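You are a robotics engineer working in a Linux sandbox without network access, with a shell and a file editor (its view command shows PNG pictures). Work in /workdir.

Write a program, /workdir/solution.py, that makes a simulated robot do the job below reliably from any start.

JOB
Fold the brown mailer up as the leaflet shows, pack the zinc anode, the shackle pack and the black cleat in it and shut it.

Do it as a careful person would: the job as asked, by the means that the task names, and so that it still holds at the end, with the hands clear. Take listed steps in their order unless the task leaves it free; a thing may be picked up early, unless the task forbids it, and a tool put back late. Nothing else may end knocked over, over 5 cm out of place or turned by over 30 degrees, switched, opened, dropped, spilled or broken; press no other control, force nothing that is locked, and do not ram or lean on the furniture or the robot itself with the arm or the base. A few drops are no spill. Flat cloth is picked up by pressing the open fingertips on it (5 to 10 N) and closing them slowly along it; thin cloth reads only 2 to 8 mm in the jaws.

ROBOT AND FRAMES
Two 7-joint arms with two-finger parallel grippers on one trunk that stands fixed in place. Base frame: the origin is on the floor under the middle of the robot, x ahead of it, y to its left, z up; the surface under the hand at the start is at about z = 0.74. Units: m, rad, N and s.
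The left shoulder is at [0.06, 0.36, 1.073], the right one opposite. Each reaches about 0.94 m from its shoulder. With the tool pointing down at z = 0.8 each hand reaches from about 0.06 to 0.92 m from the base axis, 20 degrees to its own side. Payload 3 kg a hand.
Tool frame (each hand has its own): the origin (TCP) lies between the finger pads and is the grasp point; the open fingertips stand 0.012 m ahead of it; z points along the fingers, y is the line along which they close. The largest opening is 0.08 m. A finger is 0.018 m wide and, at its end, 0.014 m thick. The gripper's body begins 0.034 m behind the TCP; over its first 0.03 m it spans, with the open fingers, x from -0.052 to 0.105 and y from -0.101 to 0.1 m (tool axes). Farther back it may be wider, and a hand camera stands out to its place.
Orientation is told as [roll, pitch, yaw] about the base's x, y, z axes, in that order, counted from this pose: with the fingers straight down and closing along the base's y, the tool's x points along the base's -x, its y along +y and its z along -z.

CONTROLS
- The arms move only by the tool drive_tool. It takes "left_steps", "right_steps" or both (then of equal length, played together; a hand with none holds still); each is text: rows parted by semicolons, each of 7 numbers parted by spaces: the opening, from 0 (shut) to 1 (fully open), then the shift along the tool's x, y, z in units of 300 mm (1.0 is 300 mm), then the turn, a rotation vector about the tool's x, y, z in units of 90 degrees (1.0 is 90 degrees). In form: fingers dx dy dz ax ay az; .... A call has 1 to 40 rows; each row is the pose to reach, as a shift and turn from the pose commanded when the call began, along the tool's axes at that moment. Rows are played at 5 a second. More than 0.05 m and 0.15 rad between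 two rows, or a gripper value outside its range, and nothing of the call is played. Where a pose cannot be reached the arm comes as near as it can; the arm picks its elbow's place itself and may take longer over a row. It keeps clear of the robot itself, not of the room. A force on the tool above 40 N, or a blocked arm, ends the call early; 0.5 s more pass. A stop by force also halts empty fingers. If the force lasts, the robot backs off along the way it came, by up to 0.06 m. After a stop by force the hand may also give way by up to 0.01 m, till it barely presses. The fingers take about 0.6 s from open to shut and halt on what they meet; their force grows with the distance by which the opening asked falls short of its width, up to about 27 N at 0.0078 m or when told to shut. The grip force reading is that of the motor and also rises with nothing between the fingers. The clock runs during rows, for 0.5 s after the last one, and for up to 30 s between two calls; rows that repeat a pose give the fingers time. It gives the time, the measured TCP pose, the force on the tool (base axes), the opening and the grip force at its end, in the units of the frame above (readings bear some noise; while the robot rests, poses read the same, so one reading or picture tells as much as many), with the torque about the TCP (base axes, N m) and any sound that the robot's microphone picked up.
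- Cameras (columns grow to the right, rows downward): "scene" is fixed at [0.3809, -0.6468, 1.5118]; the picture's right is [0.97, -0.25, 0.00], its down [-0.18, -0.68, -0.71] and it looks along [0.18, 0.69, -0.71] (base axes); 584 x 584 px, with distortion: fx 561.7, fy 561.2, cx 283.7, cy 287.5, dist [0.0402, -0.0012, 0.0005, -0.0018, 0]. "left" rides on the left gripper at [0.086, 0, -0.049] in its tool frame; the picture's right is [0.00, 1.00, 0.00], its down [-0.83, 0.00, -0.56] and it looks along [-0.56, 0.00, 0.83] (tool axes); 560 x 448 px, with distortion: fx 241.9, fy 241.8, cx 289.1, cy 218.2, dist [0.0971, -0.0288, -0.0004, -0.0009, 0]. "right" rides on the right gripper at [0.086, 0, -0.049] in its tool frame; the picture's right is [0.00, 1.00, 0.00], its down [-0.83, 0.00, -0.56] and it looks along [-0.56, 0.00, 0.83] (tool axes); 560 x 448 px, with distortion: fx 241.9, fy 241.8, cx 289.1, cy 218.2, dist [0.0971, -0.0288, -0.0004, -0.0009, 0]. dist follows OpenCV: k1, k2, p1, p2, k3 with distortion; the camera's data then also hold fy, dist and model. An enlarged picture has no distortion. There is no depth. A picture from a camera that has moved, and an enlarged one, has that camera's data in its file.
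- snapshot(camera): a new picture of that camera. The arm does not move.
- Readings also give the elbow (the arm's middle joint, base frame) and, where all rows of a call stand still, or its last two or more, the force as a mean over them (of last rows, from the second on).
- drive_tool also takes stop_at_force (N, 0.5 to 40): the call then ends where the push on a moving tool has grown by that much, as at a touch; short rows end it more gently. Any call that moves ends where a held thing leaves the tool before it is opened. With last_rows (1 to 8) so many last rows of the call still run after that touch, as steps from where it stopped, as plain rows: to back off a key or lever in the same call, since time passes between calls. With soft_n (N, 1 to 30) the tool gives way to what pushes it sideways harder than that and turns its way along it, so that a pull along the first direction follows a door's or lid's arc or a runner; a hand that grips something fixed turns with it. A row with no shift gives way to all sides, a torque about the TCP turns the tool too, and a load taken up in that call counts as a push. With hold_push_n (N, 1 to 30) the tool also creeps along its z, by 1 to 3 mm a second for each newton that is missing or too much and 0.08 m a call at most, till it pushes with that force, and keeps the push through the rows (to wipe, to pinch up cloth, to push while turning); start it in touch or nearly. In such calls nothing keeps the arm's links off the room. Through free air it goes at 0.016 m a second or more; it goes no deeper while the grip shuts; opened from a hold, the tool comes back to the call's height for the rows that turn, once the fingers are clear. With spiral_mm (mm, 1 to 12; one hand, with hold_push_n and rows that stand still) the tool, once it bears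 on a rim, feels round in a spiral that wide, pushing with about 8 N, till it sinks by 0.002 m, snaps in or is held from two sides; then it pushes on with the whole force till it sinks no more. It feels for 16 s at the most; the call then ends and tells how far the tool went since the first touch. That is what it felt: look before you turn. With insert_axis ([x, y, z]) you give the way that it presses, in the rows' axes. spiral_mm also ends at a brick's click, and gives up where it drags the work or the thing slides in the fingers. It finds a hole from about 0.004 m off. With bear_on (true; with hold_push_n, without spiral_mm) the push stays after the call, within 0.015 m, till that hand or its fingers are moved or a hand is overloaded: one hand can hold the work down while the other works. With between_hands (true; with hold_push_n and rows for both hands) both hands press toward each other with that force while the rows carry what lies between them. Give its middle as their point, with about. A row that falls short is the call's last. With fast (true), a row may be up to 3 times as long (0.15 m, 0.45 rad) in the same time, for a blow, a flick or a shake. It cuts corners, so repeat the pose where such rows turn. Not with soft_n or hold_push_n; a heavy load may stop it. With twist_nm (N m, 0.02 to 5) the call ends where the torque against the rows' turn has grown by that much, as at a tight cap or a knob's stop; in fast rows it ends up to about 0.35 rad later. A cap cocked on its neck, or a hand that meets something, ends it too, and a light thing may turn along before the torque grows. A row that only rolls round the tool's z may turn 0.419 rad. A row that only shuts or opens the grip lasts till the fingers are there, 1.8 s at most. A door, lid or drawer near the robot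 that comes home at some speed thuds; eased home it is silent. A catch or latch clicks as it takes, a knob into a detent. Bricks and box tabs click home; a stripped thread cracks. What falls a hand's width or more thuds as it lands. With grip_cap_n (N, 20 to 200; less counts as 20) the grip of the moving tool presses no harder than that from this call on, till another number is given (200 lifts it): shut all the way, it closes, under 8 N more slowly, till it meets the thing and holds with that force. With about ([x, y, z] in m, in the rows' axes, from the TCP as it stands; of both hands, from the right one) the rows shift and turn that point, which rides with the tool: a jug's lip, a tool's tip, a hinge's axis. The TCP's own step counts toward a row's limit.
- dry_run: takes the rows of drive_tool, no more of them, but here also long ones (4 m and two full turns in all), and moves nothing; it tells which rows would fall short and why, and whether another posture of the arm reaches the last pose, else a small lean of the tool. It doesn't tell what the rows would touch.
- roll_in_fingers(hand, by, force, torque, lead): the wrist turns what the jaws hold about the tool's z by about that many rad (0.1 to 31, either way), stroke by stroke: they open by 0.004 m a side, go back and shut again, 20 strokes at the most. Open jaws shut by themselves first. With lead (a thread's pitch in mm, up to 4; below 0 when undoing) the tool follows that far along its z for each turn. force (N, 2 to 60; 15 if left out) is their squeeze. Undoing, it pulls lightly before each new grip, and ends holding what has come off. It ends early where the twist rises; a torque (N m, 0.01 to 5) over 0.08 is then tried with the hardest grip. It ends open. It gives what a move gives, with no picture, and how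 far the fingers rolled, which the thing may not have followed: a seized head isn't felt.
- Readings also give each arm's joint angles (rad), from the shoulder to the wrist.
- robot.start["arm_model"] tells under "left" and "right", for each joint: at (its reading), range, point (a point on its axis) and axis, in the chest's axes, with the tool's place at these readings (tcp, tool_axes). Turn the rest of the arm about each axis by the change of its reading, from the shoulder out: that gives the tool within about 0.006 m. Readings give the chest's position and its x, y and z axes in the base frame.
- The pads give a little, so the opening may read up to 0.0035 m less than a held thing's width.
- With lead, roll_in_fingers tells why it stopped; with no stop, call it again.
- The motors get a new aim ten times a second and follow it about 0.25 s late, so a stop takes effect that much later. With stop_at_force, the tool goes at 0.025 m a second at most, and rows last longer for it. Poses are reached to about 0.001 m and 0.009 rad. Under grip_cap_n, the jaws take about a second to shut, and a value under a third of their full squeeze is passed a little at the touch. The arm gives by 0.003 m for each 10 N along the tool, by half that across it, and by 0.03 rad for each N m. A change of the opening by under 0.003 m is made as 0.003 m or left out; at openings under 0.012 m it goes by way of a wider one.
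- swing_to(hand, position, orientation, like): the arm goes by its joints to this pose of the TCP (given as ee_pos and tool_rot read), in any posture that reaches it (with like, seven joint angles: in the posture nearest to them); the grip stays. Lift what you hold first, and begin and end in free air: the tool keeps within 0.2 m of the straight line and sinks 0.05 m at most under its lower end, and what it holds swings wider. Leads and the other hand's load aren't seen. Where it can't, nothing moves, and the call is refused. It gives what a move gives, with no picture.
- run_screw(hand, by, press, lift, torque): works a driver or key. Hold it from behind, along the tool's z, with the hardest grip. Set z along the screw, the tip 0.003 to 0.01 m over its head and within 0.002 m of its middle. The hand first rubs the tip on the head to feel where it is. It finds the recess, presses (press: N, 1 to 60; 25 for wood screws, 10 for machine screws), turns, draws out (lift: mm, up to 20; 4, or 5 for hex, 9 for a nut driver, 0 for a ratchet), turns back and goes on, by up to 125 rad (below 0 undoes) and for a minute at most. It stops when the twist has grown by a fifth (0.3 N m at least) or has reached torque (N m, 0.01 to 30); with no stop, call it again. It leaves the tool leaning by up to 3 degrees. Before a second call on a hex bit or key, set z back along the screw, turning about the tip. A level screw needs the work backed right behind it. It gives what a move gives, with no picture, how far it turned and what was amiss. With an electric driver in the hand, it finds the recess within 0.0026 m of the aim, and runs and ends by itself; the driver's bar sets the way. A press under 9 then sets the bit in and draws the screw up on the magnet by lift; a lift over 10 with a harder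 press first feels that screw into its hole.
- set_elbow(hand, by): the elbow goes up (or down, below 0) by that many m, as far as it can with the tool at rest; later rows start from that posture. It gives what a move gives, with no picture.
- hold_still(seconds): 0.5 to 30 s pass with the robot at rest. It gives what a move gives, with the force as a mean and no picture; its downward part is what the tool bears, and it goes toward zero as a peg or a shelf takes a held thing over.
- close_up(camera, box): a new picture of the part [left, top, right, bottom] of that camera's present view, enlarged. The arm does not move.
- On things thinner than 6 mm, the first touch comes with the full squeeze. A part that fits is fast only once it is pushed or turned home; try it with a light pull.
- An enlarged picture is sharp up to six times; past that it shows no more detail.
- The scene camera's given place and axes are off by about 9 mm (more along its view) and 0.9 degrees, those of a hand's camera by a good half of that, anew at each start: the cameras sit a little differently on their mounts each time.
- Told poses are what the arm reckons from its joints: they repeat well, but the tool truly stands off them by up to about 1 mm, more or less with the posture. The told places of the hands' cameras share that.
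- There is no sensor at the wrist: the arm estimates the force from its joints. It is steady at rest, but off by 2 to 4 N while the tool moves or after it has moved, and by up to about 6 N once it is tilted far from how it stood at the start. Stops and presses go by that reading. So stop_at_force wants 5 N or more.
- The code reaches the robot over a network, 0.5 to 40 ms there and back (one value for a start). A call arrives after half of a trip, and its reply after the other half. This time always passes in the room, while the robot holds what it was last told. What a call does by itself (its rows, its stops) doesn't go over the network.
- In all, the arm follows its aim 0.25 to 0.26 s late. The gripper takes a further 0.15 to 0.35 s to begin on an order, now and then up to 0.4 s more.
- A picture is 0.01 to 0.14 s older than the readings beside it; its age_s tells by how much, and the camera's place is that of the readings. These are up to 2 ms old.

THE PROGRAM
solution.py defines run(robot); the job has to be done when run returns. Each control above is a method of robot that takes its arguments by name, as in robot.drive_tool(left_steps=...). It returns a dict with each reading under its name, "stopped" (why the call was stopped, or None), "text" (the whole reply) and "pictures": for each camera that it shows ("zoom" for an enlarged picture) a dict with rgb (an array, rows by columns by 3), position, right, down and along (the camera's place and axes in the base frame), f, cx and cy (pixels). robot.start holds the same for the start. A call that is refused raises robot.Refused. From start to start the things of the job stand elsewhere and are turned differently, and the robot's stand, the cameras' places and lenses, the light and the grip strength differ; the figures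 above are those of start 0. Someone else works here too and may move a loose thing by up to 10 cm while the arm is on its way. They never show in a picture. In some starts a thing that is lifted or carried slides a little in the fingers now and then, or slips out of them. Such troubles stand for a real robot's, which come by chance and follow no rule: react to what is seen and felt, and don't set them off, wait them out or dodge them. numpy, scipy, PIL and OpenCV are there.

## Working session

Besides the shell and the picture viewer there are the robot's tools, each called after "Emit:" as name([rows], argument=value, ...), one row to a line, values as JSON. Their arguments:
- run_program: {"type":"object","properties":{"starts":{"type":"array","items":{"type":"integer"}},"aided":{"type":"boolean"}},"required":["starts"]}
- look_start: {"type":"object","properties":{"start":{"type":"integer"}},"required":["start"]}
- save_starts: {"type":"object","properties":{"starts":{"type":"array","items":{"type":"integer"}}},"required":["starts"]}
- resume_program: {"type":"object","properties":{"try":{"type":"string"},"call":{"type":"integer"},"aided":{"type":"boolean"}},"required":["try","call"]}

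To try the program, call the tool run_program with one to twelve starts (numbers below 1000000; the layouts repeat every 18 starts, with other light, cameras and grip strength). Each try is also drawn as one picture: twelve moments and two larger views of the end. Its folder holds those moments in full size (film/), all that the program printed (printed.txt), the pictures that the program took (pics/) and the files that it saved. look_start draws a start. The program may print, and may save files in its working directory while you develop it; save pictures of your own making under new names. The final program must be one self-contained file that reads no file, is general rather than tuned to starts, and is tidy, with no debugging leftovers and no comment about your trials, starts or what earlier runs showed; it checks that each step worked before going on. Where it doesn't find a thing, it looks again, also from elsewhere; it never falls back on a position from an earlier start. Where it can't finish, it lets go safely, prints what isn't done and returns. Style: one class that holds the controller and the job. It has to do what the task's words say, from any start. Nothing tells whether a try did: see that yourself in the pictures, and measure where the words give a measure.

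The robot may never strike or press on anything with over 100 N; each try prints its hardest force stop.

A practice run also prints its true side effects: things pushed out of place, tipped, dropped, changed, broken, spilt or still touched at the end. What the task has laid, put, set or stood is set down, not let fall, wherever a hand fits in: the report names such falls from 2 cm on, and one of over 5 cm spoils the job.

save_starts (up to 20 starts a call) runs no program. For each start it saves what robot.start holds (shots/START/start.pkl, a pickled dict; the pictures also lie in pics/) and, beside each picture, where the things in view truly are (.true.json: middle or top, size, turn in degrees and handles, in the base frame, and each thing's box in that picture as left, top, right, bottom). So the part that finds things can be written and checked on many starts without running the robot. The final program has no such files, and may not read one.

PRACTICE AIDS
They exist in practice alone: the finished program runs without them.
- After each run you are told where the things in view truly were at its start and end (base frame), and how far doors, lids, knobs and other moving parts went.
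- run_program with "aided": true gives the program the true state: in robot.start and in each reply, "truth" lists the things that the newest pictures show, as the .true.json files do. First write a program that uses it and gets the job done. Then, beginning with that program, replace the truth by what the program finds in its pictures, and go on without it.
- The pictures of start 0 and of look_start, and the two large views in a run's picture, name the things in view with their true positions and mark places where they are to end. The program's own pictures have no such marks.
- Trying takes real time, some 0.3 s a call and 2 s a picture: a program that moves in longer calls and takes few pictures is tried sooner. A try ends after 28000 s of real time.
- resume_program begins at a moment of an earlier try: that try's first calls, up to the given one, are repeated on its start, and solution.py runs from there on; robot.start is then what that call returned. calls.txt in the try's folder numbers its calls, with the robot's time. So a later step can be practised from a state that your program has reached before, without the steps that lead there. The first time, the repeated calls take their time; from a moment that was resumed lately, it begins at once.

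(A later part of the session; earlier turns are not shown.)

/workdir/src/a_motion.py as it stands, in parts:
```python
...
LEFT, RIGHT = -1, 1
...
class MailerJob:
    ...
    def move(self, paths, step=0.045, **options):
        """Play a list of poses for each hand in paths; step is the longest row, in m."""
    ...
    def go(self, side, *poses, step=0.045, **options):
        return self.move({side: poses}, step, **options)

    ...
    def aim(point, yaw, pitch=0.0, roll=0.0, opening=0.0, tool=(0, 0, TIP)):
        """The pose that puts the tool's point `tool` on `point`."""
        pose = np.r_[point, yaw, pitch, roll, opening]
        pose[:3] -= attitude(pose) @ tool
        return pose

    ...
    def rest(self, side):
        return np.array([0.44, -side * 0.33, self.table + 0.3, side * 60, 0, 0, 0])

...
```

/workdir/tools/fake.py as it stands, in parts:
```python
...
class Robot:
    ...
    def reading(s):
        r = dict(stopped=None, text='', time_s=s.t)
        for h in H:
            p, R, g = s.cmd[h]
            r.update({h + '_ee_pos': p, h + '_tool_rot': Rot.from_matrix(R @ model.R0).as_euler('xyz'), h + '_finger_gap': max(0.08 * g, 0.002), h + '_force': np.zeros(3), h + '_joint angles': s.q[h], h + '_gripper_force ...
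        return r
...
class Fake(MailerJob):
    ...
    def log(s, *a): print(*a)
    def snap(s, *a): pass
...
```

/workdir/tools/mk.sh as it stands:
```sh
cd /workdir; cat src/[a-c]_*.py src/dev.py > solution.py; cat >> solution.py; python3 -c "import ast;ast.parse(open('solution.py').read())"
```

```bash
cd /workdir; for r in runs/0[2-4]*; do echo "$r $(stat -c %y $r/solution.py | cut -c12-19) $(stat -c %y $r/film.png | cut -c12-19) $(tail -1 $r/calls.txt)"; done; ls -la --time-style=full-iso runs/042_start16/pics | cut -c30-90 | head -20; head -5 runs/042_start16/printed.txt
```

```text
runs/020_start7   
runs/021_start7 07:04:15 00:00:00 4 2.6 s snapshot
runs/022_start7 07:05:44 00:00:00 49 88.2 s snapshot
runs/023_start7 07:12:08 00:00:00 61 132.1 s snapshot
runs/024_start7 07:18:08 00:00:00 77 288.1 s snapshot
runs/025_start16 07:34:46 00:00:00 9 17.0 s snapshot
runs/026_start15 07:46:34 00:00:00 8 8.2 s snapshot
runs/027_start15 07:47:47 00:00:00 26 41.4 s snapshot
runs/028_start15 07:50:58 00:00:00 25 43.3 s snapshot
runs/029_start15 07:58:20 00:00:00 16 20.8 s snapshot
runs/030_start15 08:00:13 00:00:00 38 51.2 s snapshot
runs/031_start16 08:06:47 00:00:00 39 94.3 s snapshot
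runs/032_start16 08:13:02 00:00:00 27 62.0 s drive_tool
runs/033_start16 08:16:22 00:00:00 28 54.9 s snapshot
runs/034_start16 08:19:10 00:00:00 73 167.3 s snapshot
runs/035_start16 08:36:19 00:00:00 137 305.2 s snapshot
runs/036_start16 08:51:24 00:00:00 88 232.5 s hold_still
runs/037_start16 08:56:58 00:00:00 156 344.7 s snapshot
runs/038_start16 09:08:57 00:00:00 162 343.4 s snapshot
runs/039_start16 09:28:29 00:00:00 167 375.4 s snapshot
runs/040_start16 09:44:56 00:00:00 175 391.9 s snapshot
runs/041_start16 09:57:26 00:00:00 183 400.2 s snapshot
runs/042_start16 10:02:19 00:00:00 165 382.8 s drive_tool

96 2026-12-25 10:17:52.528260946 +0000 .
96 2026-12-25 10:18:45.450618348 +0000 ..
74 1970-01-01 00:00:00.000000000 +0000 000_left.json
44 1970-01-01 00:00:00.000000000 +0000 000_left.png
76 1970-01-01 00:00:00.000000000 +0000 000_right.json
98 1970-01-01 00:00:00.000000000 +0000 000_right.png
77 1970-01-01 00:00:00.000000000 +0000 000_scene.json
71 1970-01-01 00:00:00.000000000 +0000 000_scene.png
76 1970-01-01 00:00:00.000000000 +0000 002_scene.json
95 1970-01-01 00:00:00.000000000 +0000 002_scene.png
77 1970-01-01 00:00:00.000000000 +0000 012_scene.json
34 1970-01-01 00:00:00.000000000 +0000 012_scene.png
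77 1970-01-01 00:00:00.000000000 +0000 023_scene.json
79 1970-01-01 00:00:00.000000000 +0000 023_scene.png
77 1970-01-01 00:00:00.000000000 +0000 046_scene.json
67 1970-01-01 00:00:00.000000000 +0000 046_scene.png
77 1970-01-01 00:00:00.000000000 +0000 066_scene.json
75 1970-01-01 00:00:00.000000000 +0000 066_scene.png
77 1970-01-01 00:00:00.000000000 +0000 089_scene.jsonstat: cannot statx 'runs/020_start7/solution.py': No such file or directory
stat: cannot statx 'runs/020_start7/film.png': No such file or directory
tail: cannot open 'runs/020_start7/calls.txt' for reading: No such file or directory
```

```bash
cd /workdir; for r in runs/02[1-9]* runs/0[34]*; do echo "$r $(stat -c %y $r/solution.py | cut -c12-19) $(stat -c %y $r | cut -c12-19) $(tail -1 $r/calls.txt)"; done; sed -n 146,150p runs/042_start16/calls.txt
```

```text
runs/021_start7 07:04:15 07:04:33 4 2.6 s snapshot
runs/022_start7 07:05:44 07:09:48 49 88.2 s snapshot
runs/023_start7 07:12:08 07:17:13 61 132.1 s snapshot
runs/024_start7 07:18:08 07:24:15 77 288.1 s snapshot
runs/025_start16 07:34:46 07:35:50 9 17.0 s snapshot
runs/026_start15 07:46:34 07:46:58 8 8.2 s snapshot
runs/027_start15 07:47:47 07:49:05 26 41.4 s snapshot
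runs/028_start15 07:50:58 07:52:17 25 43.3 s snapshot
runs/029_start15 07:58:20 07:59:06 16 20.8 s snapshot
runs/030_start15 08:00:13 08:01:17 38 51.2 s snapshot
runs/031_start16 08:06:47 08:10:00 39 94.3 s snapshot
runs/032_start16 08:13:02 08:14:13 27 62.0 s drive_tool
runs/033_start16 08:16:22 08:18:12 28 54.9 s snapshot
runs/034_start16 08:19:10 08:24:46 73 167.3 s snapshot
runs/035_start16 08:36:19 08:49:37 137 305.2 s snapshot
runs/036_start16 08:51:24 08:54:38 88 232.5 s hold_still
runs/037_start16 08:56:58 09:07:45 156 344.7 s snapshot
runs/038_start16 09:08:57 09:18:40 162 343.4 s snapshot
runs/039_start16 09:28:29 09:41:05 167 375.4 s snapshot
runs/040_start16 09:44:56 09:56:45 175 391.9 s snapshot
runs/041_start16 09:57:26 10:00:26 183 400.2 s snapshot
runs/042_start16 10:02:19 10:18:45 165 382.8 s drive_tool
146 342.3 s drive_tool
147 344.7 s drive_tool
148 346.8 s drive_tool
149 349.3 s drive_tool
150 354.6 s drive_tool
```

```bash
cd /workdir; cat > /tmp/job.py <<'E'
def job(d):
    import json, time
    def eye(x, y, z, yaw, pitch=34):
        return d.aim(np.array([x, y, 0.74 + z]), yaw, pitch, 0, 1, (0.086, 0, -0.049))
    t0 = time.time()
    d.move({LEFT: eye(0.5, 0.3, 0.36, -60), RIGHT: eye(0.5, -0.3, 0.36, 60)}); d.snap('left', 'right', 'scene')
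    d.move({LEFT: d.rest(LEFT) + [0, 0.1, 0, 0, 0, 0, 0], RIGHT: eye(0.53, 0.0, 0.36, 0)}); d.snap('right')
    d.go(RIGHT, eye(0.55, -0.03, 0.33, 90, 25)); d.snap('right')
    d.go(RIGHT, eye(0.6, 0.0, 0.33, 175, 25)); d.snap('right')
    d.log('real', time.time() - t0, d.reading['time_s'])
    json.dump(d.th, open('truth.json', 'w'))
E
bash tools/mk.sh < /tmp/job.py
cat > /tmp/t8.py <<'E'
import sys; sys.path.insert(0,'/workdir/tools')
from fake import *
d=Fake(0.33,0)
def eye(x, y, z, yaw, pitch=34): return d.aim(np.array([x, y, 0.74 + z]), yaw, pitch, 0, 1, (0.086, 0, -0.049))
d.move({LEFT: eye(0.5, 0.3, 0.36, -60), RIGHT: eye(0.5, -0.3, 0.36, 60)})
d.move({LEFT: d.rest(LEFT) + [0, 0.1, 0, 0, 0, 0, 0], RIGHT: eye(0.53, 0.0, 0.36, 0)})
d.go(RIGHT, eye(0.55, -0.03, 0.33, 90, 25)); d.go(RIGHT, eye(0.6, 0.0, 0.33, 175, 25)); print(d.robot.t)
E
python3 /tmp/t8.py
```

```text
10.8
```

Emit:
run_program(starts=[0,1,2,3,9,14], aided=true)

```text
start 0: the program ran to its end; ended at 12 s after 10 calls; force stops 0; side effects: none; picture: runs/043_start0/film.png
truly, at the start (base frame, m): brown mailer middle [0.576, 0.077, 0.741], turned -167.0 degrees; zinc anode middle [0.785, 0.22, 0.748], turned -169.0 degrees; brown mailer inside top [0.577, 0.073, 0.743], turned -167.0 degrees; shackle pack middle [0.643, -0.305, 0.748], turned 30.0 degrees; black cleat middle [0.457, 0.272, 0.748], turned -100.0 degrees; brown mailer right lid wing middle [0.513, -0.112, 0.741], turned to 0.0 degrees (shut 90.0, open 0.0); wing nut middle [0.565, 0.43, 0.751], turned -90.0 degrees; brown mailer tuck flap middle [0.634, -0.166, 0.741], turned to -0.0 degrees (shut 90.0, open 0.0); brown mailer right back ear middle [0.485, -0.031, 0.741], turned to 0.0 degrees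 (shut 90.0, open 0.0); brown mailer lid middle [0.615, -0.088, 0.741], turned to -0.0 degrees (shut 90.0, open 0.0); wing nut middle [0.625, 0.43, 0.751], turned -75.0 degrees; red pouring cup middle [0.705, 0.398, 0.77], turned -90.0 degrees; green fin core middle [0.474, 0.459, 0.749], turned -90.0 degrees; white vent tube middle [0.705, 0.452, 0.775], turned -90.0 degrees; brown mailer front wall middle [0.556, 0.16, 0.741], turned to 0.0 degrees (shut 90.0, open 0.0); brown mailer back wall middle [0.596, -0.007, 0.741], turned to -0.0 degrees (shut 90.0, open 0.0)
truly, at the end (base frame, m): brown mailer middle [0.576, 0.077, 0.741], turned -167.0 degrees; zinc anode middle [0.785, 0.22, 0.748], turned -169.0 degrees; brown mailer inside top [0.577, 0.073, 0.743], turned -167.0 degrees; shackle pack middle [0.643, -0.305, 0.748], turned 30.0 degrees; black cleat middle [0.457, 0.272, 0.748], turned -100.0 degrees; brown mailer back wall middle [0.596, -0.007, 0.741], turned to -0.0 degrees (shut 90.0, open 0.0); brown mailer right back ear middle [0.485, -0.031, 0.741], turned to 0.0 degrees (shut 90.0, open 0.0); brown mailer right outer wall middle [0.454, 0.048, 0.741], turned to -0.0 degrees (shut 90.0, open 0.0); brown mailer lid middle [0.615, -0.088, 0.741], turned to -0.0 degrees (shut 90.0, open 0.0); brown mailer right lid wing middle [0.513, -0.112, 0.741], turned to 0.0 degrees (shut 90.0, open 0.0); brown mailer right wall top middle [0.42, 0.04, 0.741], turned to -0.0 degrees (shut 90.0, open 0.0); brown mailer front wall middle [0.556, 0.16, 0.741], turned to 0.0 degrees (shut 90.0, open 0.0); brown mailer right inner wall middle [0.387, 0.032, 0.741], turned to -0.0 degrees (shut 90.0, open 0.0); brown mailer right front ear middle [0.446, 0.132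, 0.741], turned to -0.0 degrees (shut 90.0, open 0.0); brown mailer left back ear middle [0.706, 0.021, 0.741], turned to 0.0 degrees (shut 90.0, open 0.0); green fin core middle [0.474, 0.459, 0.749], turned -90.0 degrees
truly, parts that move: brown mailer right lid wing turns from 90 (shut) to 0 (open) degrees: 0 at the start, 0 to 0 on the way, 0 at the end; brown mailer tuck flap turns from 90 (shut) to 0 (open) degrees: -0 at the start, -0 to -0 on the way, -0 at the end; brown mailer right back ear turns from 90 (shut) to 0 (open) degrees: 0 at the start, 0 to 0 on the way, 0 at the end; brown mailer lid turns from 90 (shut) to 0 (open) degrees: -0 at the start, -0 to -0 on the way, -0 at the end; brown mailer front wall turns from 90 (shut) to 0 (open) degrees: 0 at the start, 0 to 0 on the way, 0 at the end; brown mailer back wall turns from 90 (shut) to 0 (open) degrees: -0 at the start, -0 to -0 on the way, -0 at the end; brown mailer right front ear turns from 90 (shut) to 0 (open) degrees: -0 at the start, -0 to -0 on the way, -0 at the end; brown mailer left front ear turns from 90 (shut) to 0 (open) degrees: -0 at the start, -0 to -0 on the way, -0 at the end

start 1: the program ran to its end; ended at 11 s after 10 calls; force stops 0; side effects: none; picture: runs/043_start1/film.png
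truly, at the start (base frame, m): brown mailer middle [0.666, -0.016, 0.741], turned 145.0 degrees; zinc anode middle [0.575, 0.28, 0.748], turned -118.0 degrees; brown mailer inside top [0.664, -0.019, 0.743], turned 145.0 degrees; shackle pack middle [0.653, -0.292, 0.748], turned -103.0 degrees; black cleat middle [0.752, 0.227, 0.748], turned -107.0 degrees; brown mailer tuck flap middle [0.521, -0.22, 0.741], turned to -0.0 degrees (shut 90.0, open 0.0); brown mailer lid middle [0.568, -0.154, 0.741], turned to -0.0 degrees (shut 90.0, open 0.0); brown mailer left lid wing middle [0.654, -0.215, 0.741], turned to 0.0 degrees (shut 90.0, open 0.0); brown mailer back wall middle [0.616, -0.086, 0.741], turned to -0.0 degrees (shut 90.0, open 0.0); brown mailer left back ear middle [0.71, -0.151, 0.741], turned to 0.0 degrees (shut 90.0, open 0.0); brown mailer right lid wing middle [0.482, -0.094, 0.741], turned to 0.0 degrees (shut 90.0, open 0.0); wing nut middle [0.615, 0.43, 0.751], turned -90.0 degrees; green fin core middle [0.524, 0.459, 0.749], turned -90.0 degrees; brown mailer right back ear middle [0.525, -0.019, 0.741], turned to 0.0 degrees (shut 90.0, open 0.0); wing nut middle [0.675, 0.43, 0.751], turned -75.0 degrees; brown mailer left outer wall middle [0.768, -0.089, 0.741], turned to -0.0 degrees (shut 90.0, open 0.0)
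truly, at the end (base frame, m): brown mailer middle [0.666, -0.016, 0.741], turned 145.0 degrees; zinc anode middle [0.575, 0.28, 0.748], turned -118.0 degrees; brown mailer inside top [0.664, -0.019, 0.743], turned 145.0 degrees; shackle pack middle [0.653, -0.292, 0.748], turned -103.0 degrees; black cleat middle [0.752, 0.227, 0.748], turned -107.0 degrees; brown mailer right back ear middle [0.525, -0.019, 0.741], turned to 0.0 degrees (shut 90.0, open 0.0); brown mailer right outer wall middle [0.564, 0.056, 0.741], turned to -0.0 degrees (shut 90.0, open 0.0); brown mailer right wall top middle [0.536, 0.076, 0.741], turned to 0.0 degrees (shut 90.0, open 0.0); brown mailer right inner wall middle [0.508, 0.096, 0.741], turned to 0.0 degrees (shut 90.0, open 0.0); brown mailer right lid wing middle [0.482, -0.094, 0.741], turned to 0.0 degrees (shut 90.0, open 0.0); brown mailer back wall middle [0.616, -0.086, 0.741], turned to -0.0 degrees (shut 90.0, open 0.0); brown mailer right front ear middle [0.622, 0.118, 0.741], turned to -0.0 degrees (shut 90.0, open 0.0); brown mailer lid middle [0.568, -0.154, 0.741], turned to -0.0 degrees (shut 90.0, open 0.0); brown mailer front wall middle [0.715, 0.053, 0.741], turned to 0.0 degrees (shut 90.0, open 0.0); green fin core middle [0.524, 0.459, 0.749], turned -90.0 degrees; brown mailer tuck flap middle [0.521, -0.22, 0.741], turned to -0.0 degrees (shut 90.0, open 0.0)
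truly, parts that move: brown mailer tuck flap turns from 90 (shut) to 0 (open) degrees: -0 at the start, -0 to -0 on the way, -0 at the end; brown mailer lid turns from 90 (shut) to 0 (open) degrees: -0 at the start, -0 to -0 on the way, -0 at the end; brown mailer left lid wing turns from 90 (shut) to 0 (open) degrees: 0 at the start, 0 to 0 on the way, 0 at the end; brown mailer back wall turns from 90 (shut) to 0 (open) degrees: -0 at the start, -0 to -0 on the way, -0 at the end; brown mailer left back ear turns from 90 (shut) to 0 (open) degrees: 0 at the start, 0 to 0 on the way, 0 at the end; brown mailer right lid wing turns from 90 (shut) to 0 (open) degrees: 0 at the start, 0 to 0 on the way, 0 at the end; brown mailer right back ear turns from 90 (shut) to 0 (open) degrees: 0 at the start, 0 to 0 on the way, 0 at the end; brown mailer left outer wall turns from 90 (shut) to 0 (open) degrees: -0 at the start, -0 to -0 on the way, -0 at the end

start 2: the program ran to its end; ended at 11 s after 10 calls; force stops 0; side effects: none; picture: runs/043_start2/film.png
truly, at the start (base frame, m): brown mailer middle [0.521, 0.029, 0.741], turned -100.0 degrees; zinc anode middle [0.655, 0.373, 0.748], turned -168.0 degrees; brown mailer inside top [0.525, 0.028, 0.743], turned -100.0 degrees; shackle pack middle [0.542, -0.297, 0.748], turned 14.0 degrees; black cleat middle [0.456, 0.307, 0.748], turned 122.0 degrees; brown mailer right lid wing middle [0.67, -0.104, 0.741], turned to 0.0 degrees (shut 90.0, open 0.0); brown mailer right back ear middle [0.584, -0.098, 0.741], turned to 0.0 degrees (shut 90.0, open 0.0); brown mailer right inner wall middle [0.488, -0.162, 0.741], turned to 0.0 degrees (shut 90.0, open 0.0); brown mailer right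 wall top middle [0.493, -0.129, 0.741], turned to 0.0 degrees (shut 90.0, open 0.0); brown mailer lid middle [0.688, -0.001, 0.741], turned to -0.0 degrees (shut 90.0, open 0.0); brown mailer right outer wall middle [0.5, -0.094, 0.741], turned to -0.0 degrees (shut 90.0, open 0.0); brown mailer tuck flap middle [0.767, -0.015, 0.741], turned to -0.0 degrees (shut 90.0, open 0.0); brown mailer back wall middle [0.606, 0.014, 0.741], turned to -0.0 degrees (shut 90.0, open 0.0); brown mailer left inner wall middle [0.555, 0.22, 0.741], turned to 0.0 degrees (shut 90.0, open 0.0); brown mailer left wall top middle [0.549, 0.186, 0.741], turned to 0.0 degrees (shut 90.0, open 0.0); brown mailer left front ear middle [0.458, 0.155, 0.741], turned to -0.0 degrees (shut 90.0, open 0.0)
truly, at the end (base frame, m): brown mailer middle [0.521, 0.029, 0.741], turned -100.0 degrees; zinc anode middle [0.655, 0.373, 0.748], turned -168.0 degrees; brown mailer inside top [0.525, 0.028, 0.743], turned -100.0 degrees; shackle pack middle [0.542, -0.297, 0.748], turned 14.0 degrees; black cleat middle [0.456, 0.307, 0.748], turned 122.0 degrees; brown mailer back wall middle [0.606, 0.014, 0.741], turned to -0.0 degrees (shut 90.0, open 0.0); brown mailer right outer wall middle [0.5, -0.094, 0.741], turned to -0.0 degrees (shut 90.0, open 0.0); brown mailer right back ear middle [0.584, -0.098, 0.741], turned to 0.0 degrees (shut 90.0, open 0.0); brown mailer front wall middle [0.437, 0.044, 0.741], turned to 0.0 degrees (shut 90.0, open 0.0); brown mailer right wall top middle [0.493, -0.129, 0.741], turned to 0.0 degrees (shut 90.0, open 0.0); brown mailer right front ear middle [0.419, -0.069, 0.741], turned to -0.0 degrees (shut 90.0, open 0.0); brown mailer left back ear middle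 [0.624, 0.126, 0.741], turned to 0.0 degrees (shut 90.0, open 0.0); brown mailer lid middle [0.688, -0.001, 0.741], turned to -0.0 degrees (shut 90.0, open 0.0); brown mailer left outer wall middle [0.543, 0.152, 0.741], turned to -0.0 degrees (shut 90.0, open 0.0); brown mailer right lid wing middle [0.67, -0.104, 0.741], turned to 0.0 degrees (shut 90.0, open 0.0); brown mailer left front ear middle [0.458, 0.155, 0.741], turned to -0.0 degrees (shut 90.0, open 0.0)
truly, parts that move: brown mailer right lid wing turns from 90 (shut) to 0 (open) degrees: 0 at the start, 0 to 0 on the way, 0 at the end; brown mailer right back ear turns from 90 (shut) to 0 (open) degrees: 0 at the start, 0 to 0 on the way, 0 at the end; brown mailer right inner wall turns from 90 (shut) to 0 (open) degrees: 0 at the start, 0 to 0 on the way, 0 at the end; brown mailer right wall top turns from 90 (shut) to 0 (open) degrees: 0 at the start, 0 to 0 on the way, 0 at the end; brown mailer lid turns from 90 (shut) to 0 (open) degrees: -0 at the start, -0 to -0 on the way, -0 at the end; brown mailer right outer wall turns from 90 (shut) to 0 (open) degrees: -0 at the start, -0 to -0 on the way, -0 at the end; brown mailer tuck flap turns from 90 (shut) to 0 (open) degrees: -0 at the start, -0 to -0 on the way, -0 at the end; brown mailer back wall turns from 90 (shut) to 0 (open) degrees: -0 at the start, -0 to -0 on the way, -0 at the end

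start 3: the program ran to its end; ended at 11 s after 10 calls; force stops 0; side effects: none; picture: runs/043_start3/film.png
truly, at the start (base frame, m): brown mailer middle [0.503, -0.053, 0.741], turned -16.0 degrees; zinc anode middle [0.36, 0.155, 0.748], turned -118.0 degrees; brown mailer inside top [0.504, -0.049, 0.743], turned -16.0 degrees; shackle pack middle [0.372, -0.266, 0.748], turned -45.0 degrees; black cleat middle [0.446, 0.288, 0.748], turned 16.0 degrees; brown mailer tuck flap middle [0.573, 0.187, 0.741], turned to -0.0 degrees (shut 90.0, open 0.0); red pouring cup middle [0.605, 0.398, 0.77], turned -90.0 degrees; brown mailer lid middle [0.55, 0.11, 0.741], turned to -0.0 degrees (shut 90.0, open 0.0); white vent tube middle [0.605, 0.452, 0.775], turned -90.0 degrees; brown mailer left lid wing middle [0.45, 0.14, 0.741], turned to 0.0 degrees (shut 90.0, open 0.0); wing nut middle [0.525, 0.43, 0.751], turned -75.0 degrees; brown mailer right lid wing middle [0.651, 0.08, 0.741], turned to 0.0 degrees (shut 90.0, open 0.0); brown mailer right front ear middle [0.588, -0.166, 0.741], turned to -0.0 degrees (shut 90.0, open 0.0); wing nut middle [0.465, 0.43, 0.751], turned -90.0 degrees; drilled block middle [0.605, 0.47, 0.749], turned -90.0 degrees; brown mailer right outer wall middle [0.623, -0.088, 0.741], turned to -0.0 degrees (shut 90.0, open 0.0)
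truly, at the end (base frame, m): brown mailer middle [0.503, -0.053, 0.741], turned -16.0 degrees; zinc anode middle [0.36, 0.155, 0.748], turned -118.0 degrees; brown mailer inside top [0.504, -0.049, 0.743], turned -16.0 degrees; shackle pack middle [0.372, -0.266, 0.748], turned -45.0 degrees; black cleat middle [0.446, 0.288, 0.748], turned 16.0 degrees; brown mailer back wall middle [0.527, 0.029, 0.741], turned to -0.0 degrees (shut 90.0, open 0.0); brown mailer right back ear middle [0.635, -0.004, 0.741], turned to 0.0 degrees (shut 90.0, open 0.0); brown mailer lid middle [0.55, 0.11, 0.741], turned to -0.0 degrees (shut 90.0, open 0.0); brown mailer right outer wall middle [0.623, -0.088, 0.741], turned to -0.0 degrees (shut 90.0, open 0.0); brown mailer right lid wing middle [0.651, 0.08, 0.741], turned to 0.0 degrees (shut 90.0, open 0.0); brown mailer left back ear middle [0.417, 0.06, 0.741], turned to 0.0 degrees (shut 90.0, open 0.0); brown mailer right wall top middle [0.656, -0.098, 0.741], turned to 0.0 degrees (shut 90.0, open 0.0); brown mailer front wall middle [0.479, -0.135, 0.741], turned to 0.0 degrees (shut 90.0, open 0.0); wing nut middle [0.465, 0.43, 0.751], turned -90.0 degrees; brown mailer left outer wall middle [0.383, -0.018, 0.741], turned to -0.0 degrees (shut 90.0, open 0.0); brown mailer left lid wing middle [0.45, 0.14, 0.741], turned to 0.0 degrees (shut 90.0, open 0.0)
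truly, parts that move: brown mailer tuck flap turns from 90 (shut) to 0 (open) degrees: -0 at the start, -0 to -0 on the way, -0 at the end; brown mailer lid turns from 90 (shut) to 0 (open) degrees: -0 at the start, -0 to -0 on the way, -0 at the end; brown mailer left lid wing turns from 90 (shut) to 0 (open) degrees: 0 at the start, 0 to 0 on the way, 0 at the end; brown mailer right lid wing turns from 90 (shut) to 0 (open) degrees: 0 at the start, 0 to 0 on the way, 0 at the end; brown mailer right front ear turns from 90 (shut) to 0 (open) degrees: -0 at the start, -0 to -0 on the way, -0 at the end; brown mailer right outer wall turns from 90 (shut) to 0 (open) degrees: -0 at the start, -0 to -0 on the way, -0 at the end; brown mailer front wall turns from 90 (shut) to 0 (open) degrees: 0 at the start, 0 to 0 on the way, 0 at the end; brown mailer right wall top turns from 90 (shut) to 0 (open) degrees: 0 at the start, 0 to 0 on the way, 0 at the end

start 9: the program ran to its end; ended at 12 s after 10 calls; force stops 0; side effects: none; picture: runs/043_start9/film.png
truly, at the start (base frame, m): brown mailer middle [0.566, 0.165, 0.741], turned 172.0 degrees; zinc anode middle [0.475, 0.434, 0.748], turned 17.0 degrees; brown mailer inside top [0.565, 0.161, 0.743], turned 172.0 degrees; shackle pack middle [0.411, -0.134, 0.748], turned 6.0 degrees; black cleat middle [0.565, 0.358, 0.748], turned -46.0 degrees; wing nut middle [0.515, 0.53, 0.751], turned -90.0 degrees; green fin core middle [0.424, 0.559, 0.749], turned -90.0 degrees; wing nut middle [0.575, 0.53, 0.751], turned -75.0 degrees; brass bush middle [0.51, 0.625, 0.749], turned -90.0 degrees; white vent tube middle [0.655, 0.552, 0.775], turned -90.0 degrees; red pouring cup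 middle [0.655, 0.498, 0.77], turned -90.0 degrees; brass bush middle [0.565, 0.625, 0.749], turned -90.0 degrees; brown mailer right lid wing middle [0.439, 0.011, 0.741], turned to 0.0 degrees (shut 90.0, open 0.0); brown mailer lid middle [0.544, -0.003, 0.741], turned to -0.0 degrees (shut 90.0, open 0.0); brown mailer tuck flap middle [0.533, -0.083, 0.741], turned to -0.0 degrees (shut 90.0, open 0.0); brown mailer right back ear middle [0.442, 0.096, 0.741], turned to 0.0 degrees (shut 90.0, open 0.0)
truly, at the end (base frame, m): brown mailer middle [0.566, 0.165, 0.741], turned 172.0 degrees; zinc anode middle [0.475, 0.434, 0.748], turned 17.0 degrees; brown mailer inside top [0.565, 0.161, 0.743], turned 172.0 degrees; shackle pack middle [0.411, -0.134, 0.748], turned 6.0 degrees; black cleat middle [0.565, 0.358, 0.748], turned -46.0 degrees; brown mailer lid middle [0.544, -0.003, 0.741], turned to -0.0 degrees (shut 90.0, open 0.0); brown mailer back wall middle [0.555, 0.08, 0.741], turned to -0.0 degrees (shut 90.0, open 0.0); brown mailer tuck flap middle [0.533, -0.083, 0.741], turned to -0.0 degrees (shut 90.0, open 0.0); brown mailer right lid wing middle [0.439, 0.011, 0.741], turned to 0.0 degrees (shut 90.0, open 0.0); brown mailer left lid wing middle [0.648, -0.017, 0.741], turned to 0.0 degrees (shut 90.0, open 0.0); brown mailer right back ear middle [0.442, 0.096, 0.741], turned to 0.0 degrees (shut 90.0, open 0.0); brown mailer left back ear middle [0.668, 0.066, 0.741], turned to 0.0 degrees (shut 90.0, open 0.0); wing nut middle [0.515, 0.53, 0.751], turned -90.0 degrees; brown mailer right outer wall middle [0.442, 0.181, 0.741], turned to -0.0 degrees (shut 90.0, open 0.0); green fin core middle [0.424, 0.559, 0.749], turned -90.0 degrees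; brown mailer left outer wall middle [0.69, 0.148, 0.741], turned to -0.0 degrees (shut 90.0, open 0.0)
truly, parts that move: brown mailer right lid wing turns from 90 (shut) to 0 (open) degrees: 0 at the start, 0 to 0 on the way, 0 at the end; brown mailer lid turns from 90 (shut) to 0 (open) degrees: -0 at the start, -0 to -0 on the way, -0 at the end; brown mailer tuck flap turns from 90 (shut) to 0 (open) degrees: -0 at the start, -0 to -0 on the way, -0 at the end; brown mailer right back ear turns from 90 (shut) to 0 (open) degrees: 0 at the start, 0 to 0 on the way, 0 at the end; brown mailer front wall turns from 90 (shut) to 0 (open) degrees: 0 at the start, 0 to 0 on the way, 0 at the end; brown mailer right front ear turns from 90 (shut) to 0 (open) degrees: -0 at the start, -0 to -0 on the way, -0 at the end; brown mailer right outer wall turns from 90 (shut) to 0 (open) degrees: -0 at the start, -0 to -0 on the way, -0 at the end; brown mailer right wall top turns from 90 (shut) to 0 (open) degrees: 0 at the start, 0 to 0 on the way, 0 at the end

start 14: the program ran to its end; ended at 11 s after 10 calls; force stops 0; side effects: none; picture: runs/043_start14/film.png
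truly, at the start (base frame, m): brown mailer middle [0.685, 0.112, 0.741], turned -164.0 degrees; zinc anode middle [0.766, 0.275, 0.748], turned -10.0 degrees; brown mailer inside top [0.686, 0.108, 0.743], turned -164.0 degrees; shackle pack middle [0.531, -0.236, 0.748], turned 173.0 degrees; black cleat middle [0.733, 0.417, 0.748], turned -148.0 degrees; brown mailer right lid wing middle [0.631, -0.08, 0.741], turned to 0.0 degrees (shut 90.0, open 0.0); brown mailer right back ear middle [0.599, -0.001, 0.741], turned to 0.0 degrees (shut 90.0, open 0.0); brown mailer right front ear middle [0.553, 0.161, 0.741], turned to -0.0 degrees (shut 90.0, open 0.0); brown mailer lid middle [0.732, -0.051, 0.741], turned to -0.0 degrees (shut 90.0, open 0.0); brown mailer tuck flap middle [0.754, -0.128, 0.741], turned to -0.0 degrees (shut 90.0, open 0.0); brown mailer right inner wall middle [0.499, 0.058, 0.741], turned to 0.0 degrees (shut 90.0, open 0.0); brown mailer right wall top middle [0.532, 0.068, 0.741], turned to 0.0 degrees (shut 90.0, open 0.0); brown mailer right outer wall middle [0.565, 0.077, 0.741], turned to -0.0 degrees (shut 90.0, open 0.0); brown mailer back wall middle [0.709, 0.029, 0.741], turned to -0.0 degrees (shut 90.0, open 0.0); green fin core middle [0.524, 0.559, 0.749], turned -90.0 degrees; brown mailer front wall middle [0.662, 0.194, 0.741], turned to 0.0 degrees (shut 90.0, open 0.0)
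truly, at the end (base frame, m): brown mailer middle [0.685, 0.112, 0.741], turned -164.0 degrees; zinc anode middle [0.766, 0.275, 0.748], turned -10.0 degrees; brown mailer inside top [0.686, 0.108, 0.743], turned -164.0 degrees; shackle pack middle [0.531, -0.236, 0.748], turned 173.0 degrees; black cleat middle [0.733, 0.417, 0.748], turned -148.0 degrees; brown mailer right back ear middle [0.599, -0.001, 0.741], turned to 0.0 degrees (shut 90.0, open 0.0); brown mailer right wall top middle [0.532, 0.068, 0.741], turned to 0.0 degrees (shut 90.0, open 0.0); brown mailer right inner wall middle [0.499, 0.058, 0.741], turned to 0.0 degrees (shut 90.0, open 0.0); brown mailer right outer wall middle [0.565, 0.077, 0.741], turned to -0.0 degrees (shut 90.0, open 0.0); brown mailer right lid wing middle [0.631, -0.08, 0.741], turned to 0.0 degrees (shut 90.0, open 0.0); brown mailer right front ear middle [0.553, 0.161, 0.741], turned to -0.0 degrees (shut 90.0, open 0.0); brown mailer back wall middle [0.709, 0.029, 0.741], turned to -0.0 degrees (shut 90.0, open 0.0); brown mailer lid middle [0.732, -0.051, 0.741], turned to -0.0 degrees (shut 90.0, open 0.0); green fin core middle [0.524, 0.559, 0.749], turned -90.0 degrees; brown mailer front wall middle [0.662, 0.194, 0.741], turned to 0.0 degrees (shut 90.0, open 0.0); brown mailer tuck flap middle [0.754, -0.128, 0.741], turned to -0.0 degrees (shut 90.0, open 0.0)
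truly, parts that move: brown mailer right lid wing turns from 90 (shut) to 0 (open) degrees: 0 at the start, 0 to 0 on the way, 0 at the end; brown mailer right back ear turns from 90 (shut) to 0 (open) degrees: 0 at the start, 0 to 0 on the way, 0 at the end; brown mailer right front ear turns from 90 (shut) to 0 (open) degrees: -0 at the start, -0 to -0 on the way, -0 at the end; brown mailer lid turns from 90 (shut) to 0 (open) degrees: -0 at the start, -0 to -0 on the way, -0 at the end; brown mailer tuck flap turns from 90 (shut) to 0 (open) degrees: -0 at the start, -0 to -0 on the way, -0 at the end; brown mailer right inner wall turns from 90 (shut) to 0 (open) degrees: 0 at the start, 0 to 0 on the way, 0 at the end; brown mailer right wall top turns from 90 (shut) to 0 (open) degrees: 0 at the start, 0 to 0 on the way, 0 at the end; brown mailer right outer wall turns from 90 (shut) to 0 (open) degrees: -0 at the start, -0 to -0 on the way, -0 at the end
```

```bash
cd /workdir; for r in runs/04[3-8]*; do echo "$r $(stat -c %y $r/solution.py | cut -c12-19) $(stat -c %y $r | cut -c12-19) $(tail -1 $r/calls.txt) $(cat $r/log.txt)"; done
```

```text
runs/043_start0 10:23:16 10:23:37 10 12.5 s snapshot real 14.668848752975464 12.5
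runs/043_start1 10:22:48 10:23:16 10 11.3 s snapshot real 17.84099316596985 11.3
runs/043_start14 10:22:48 10:23:15 10 11.2 s snapshot real 17.3977472782135 11.2
runs/043_start2 10:23:18 10:23:39 10 11.1 s snapshot real 14.037099599838257 11.1
runs/043_start3 10:22:48 10:23:16 10 11.3 s snapshot real 18.666250705718994 11.3
runs/043_start9 10:22:47 10:23:15 10 11.6 s snapshot real 17.769618034362793 11.6
```

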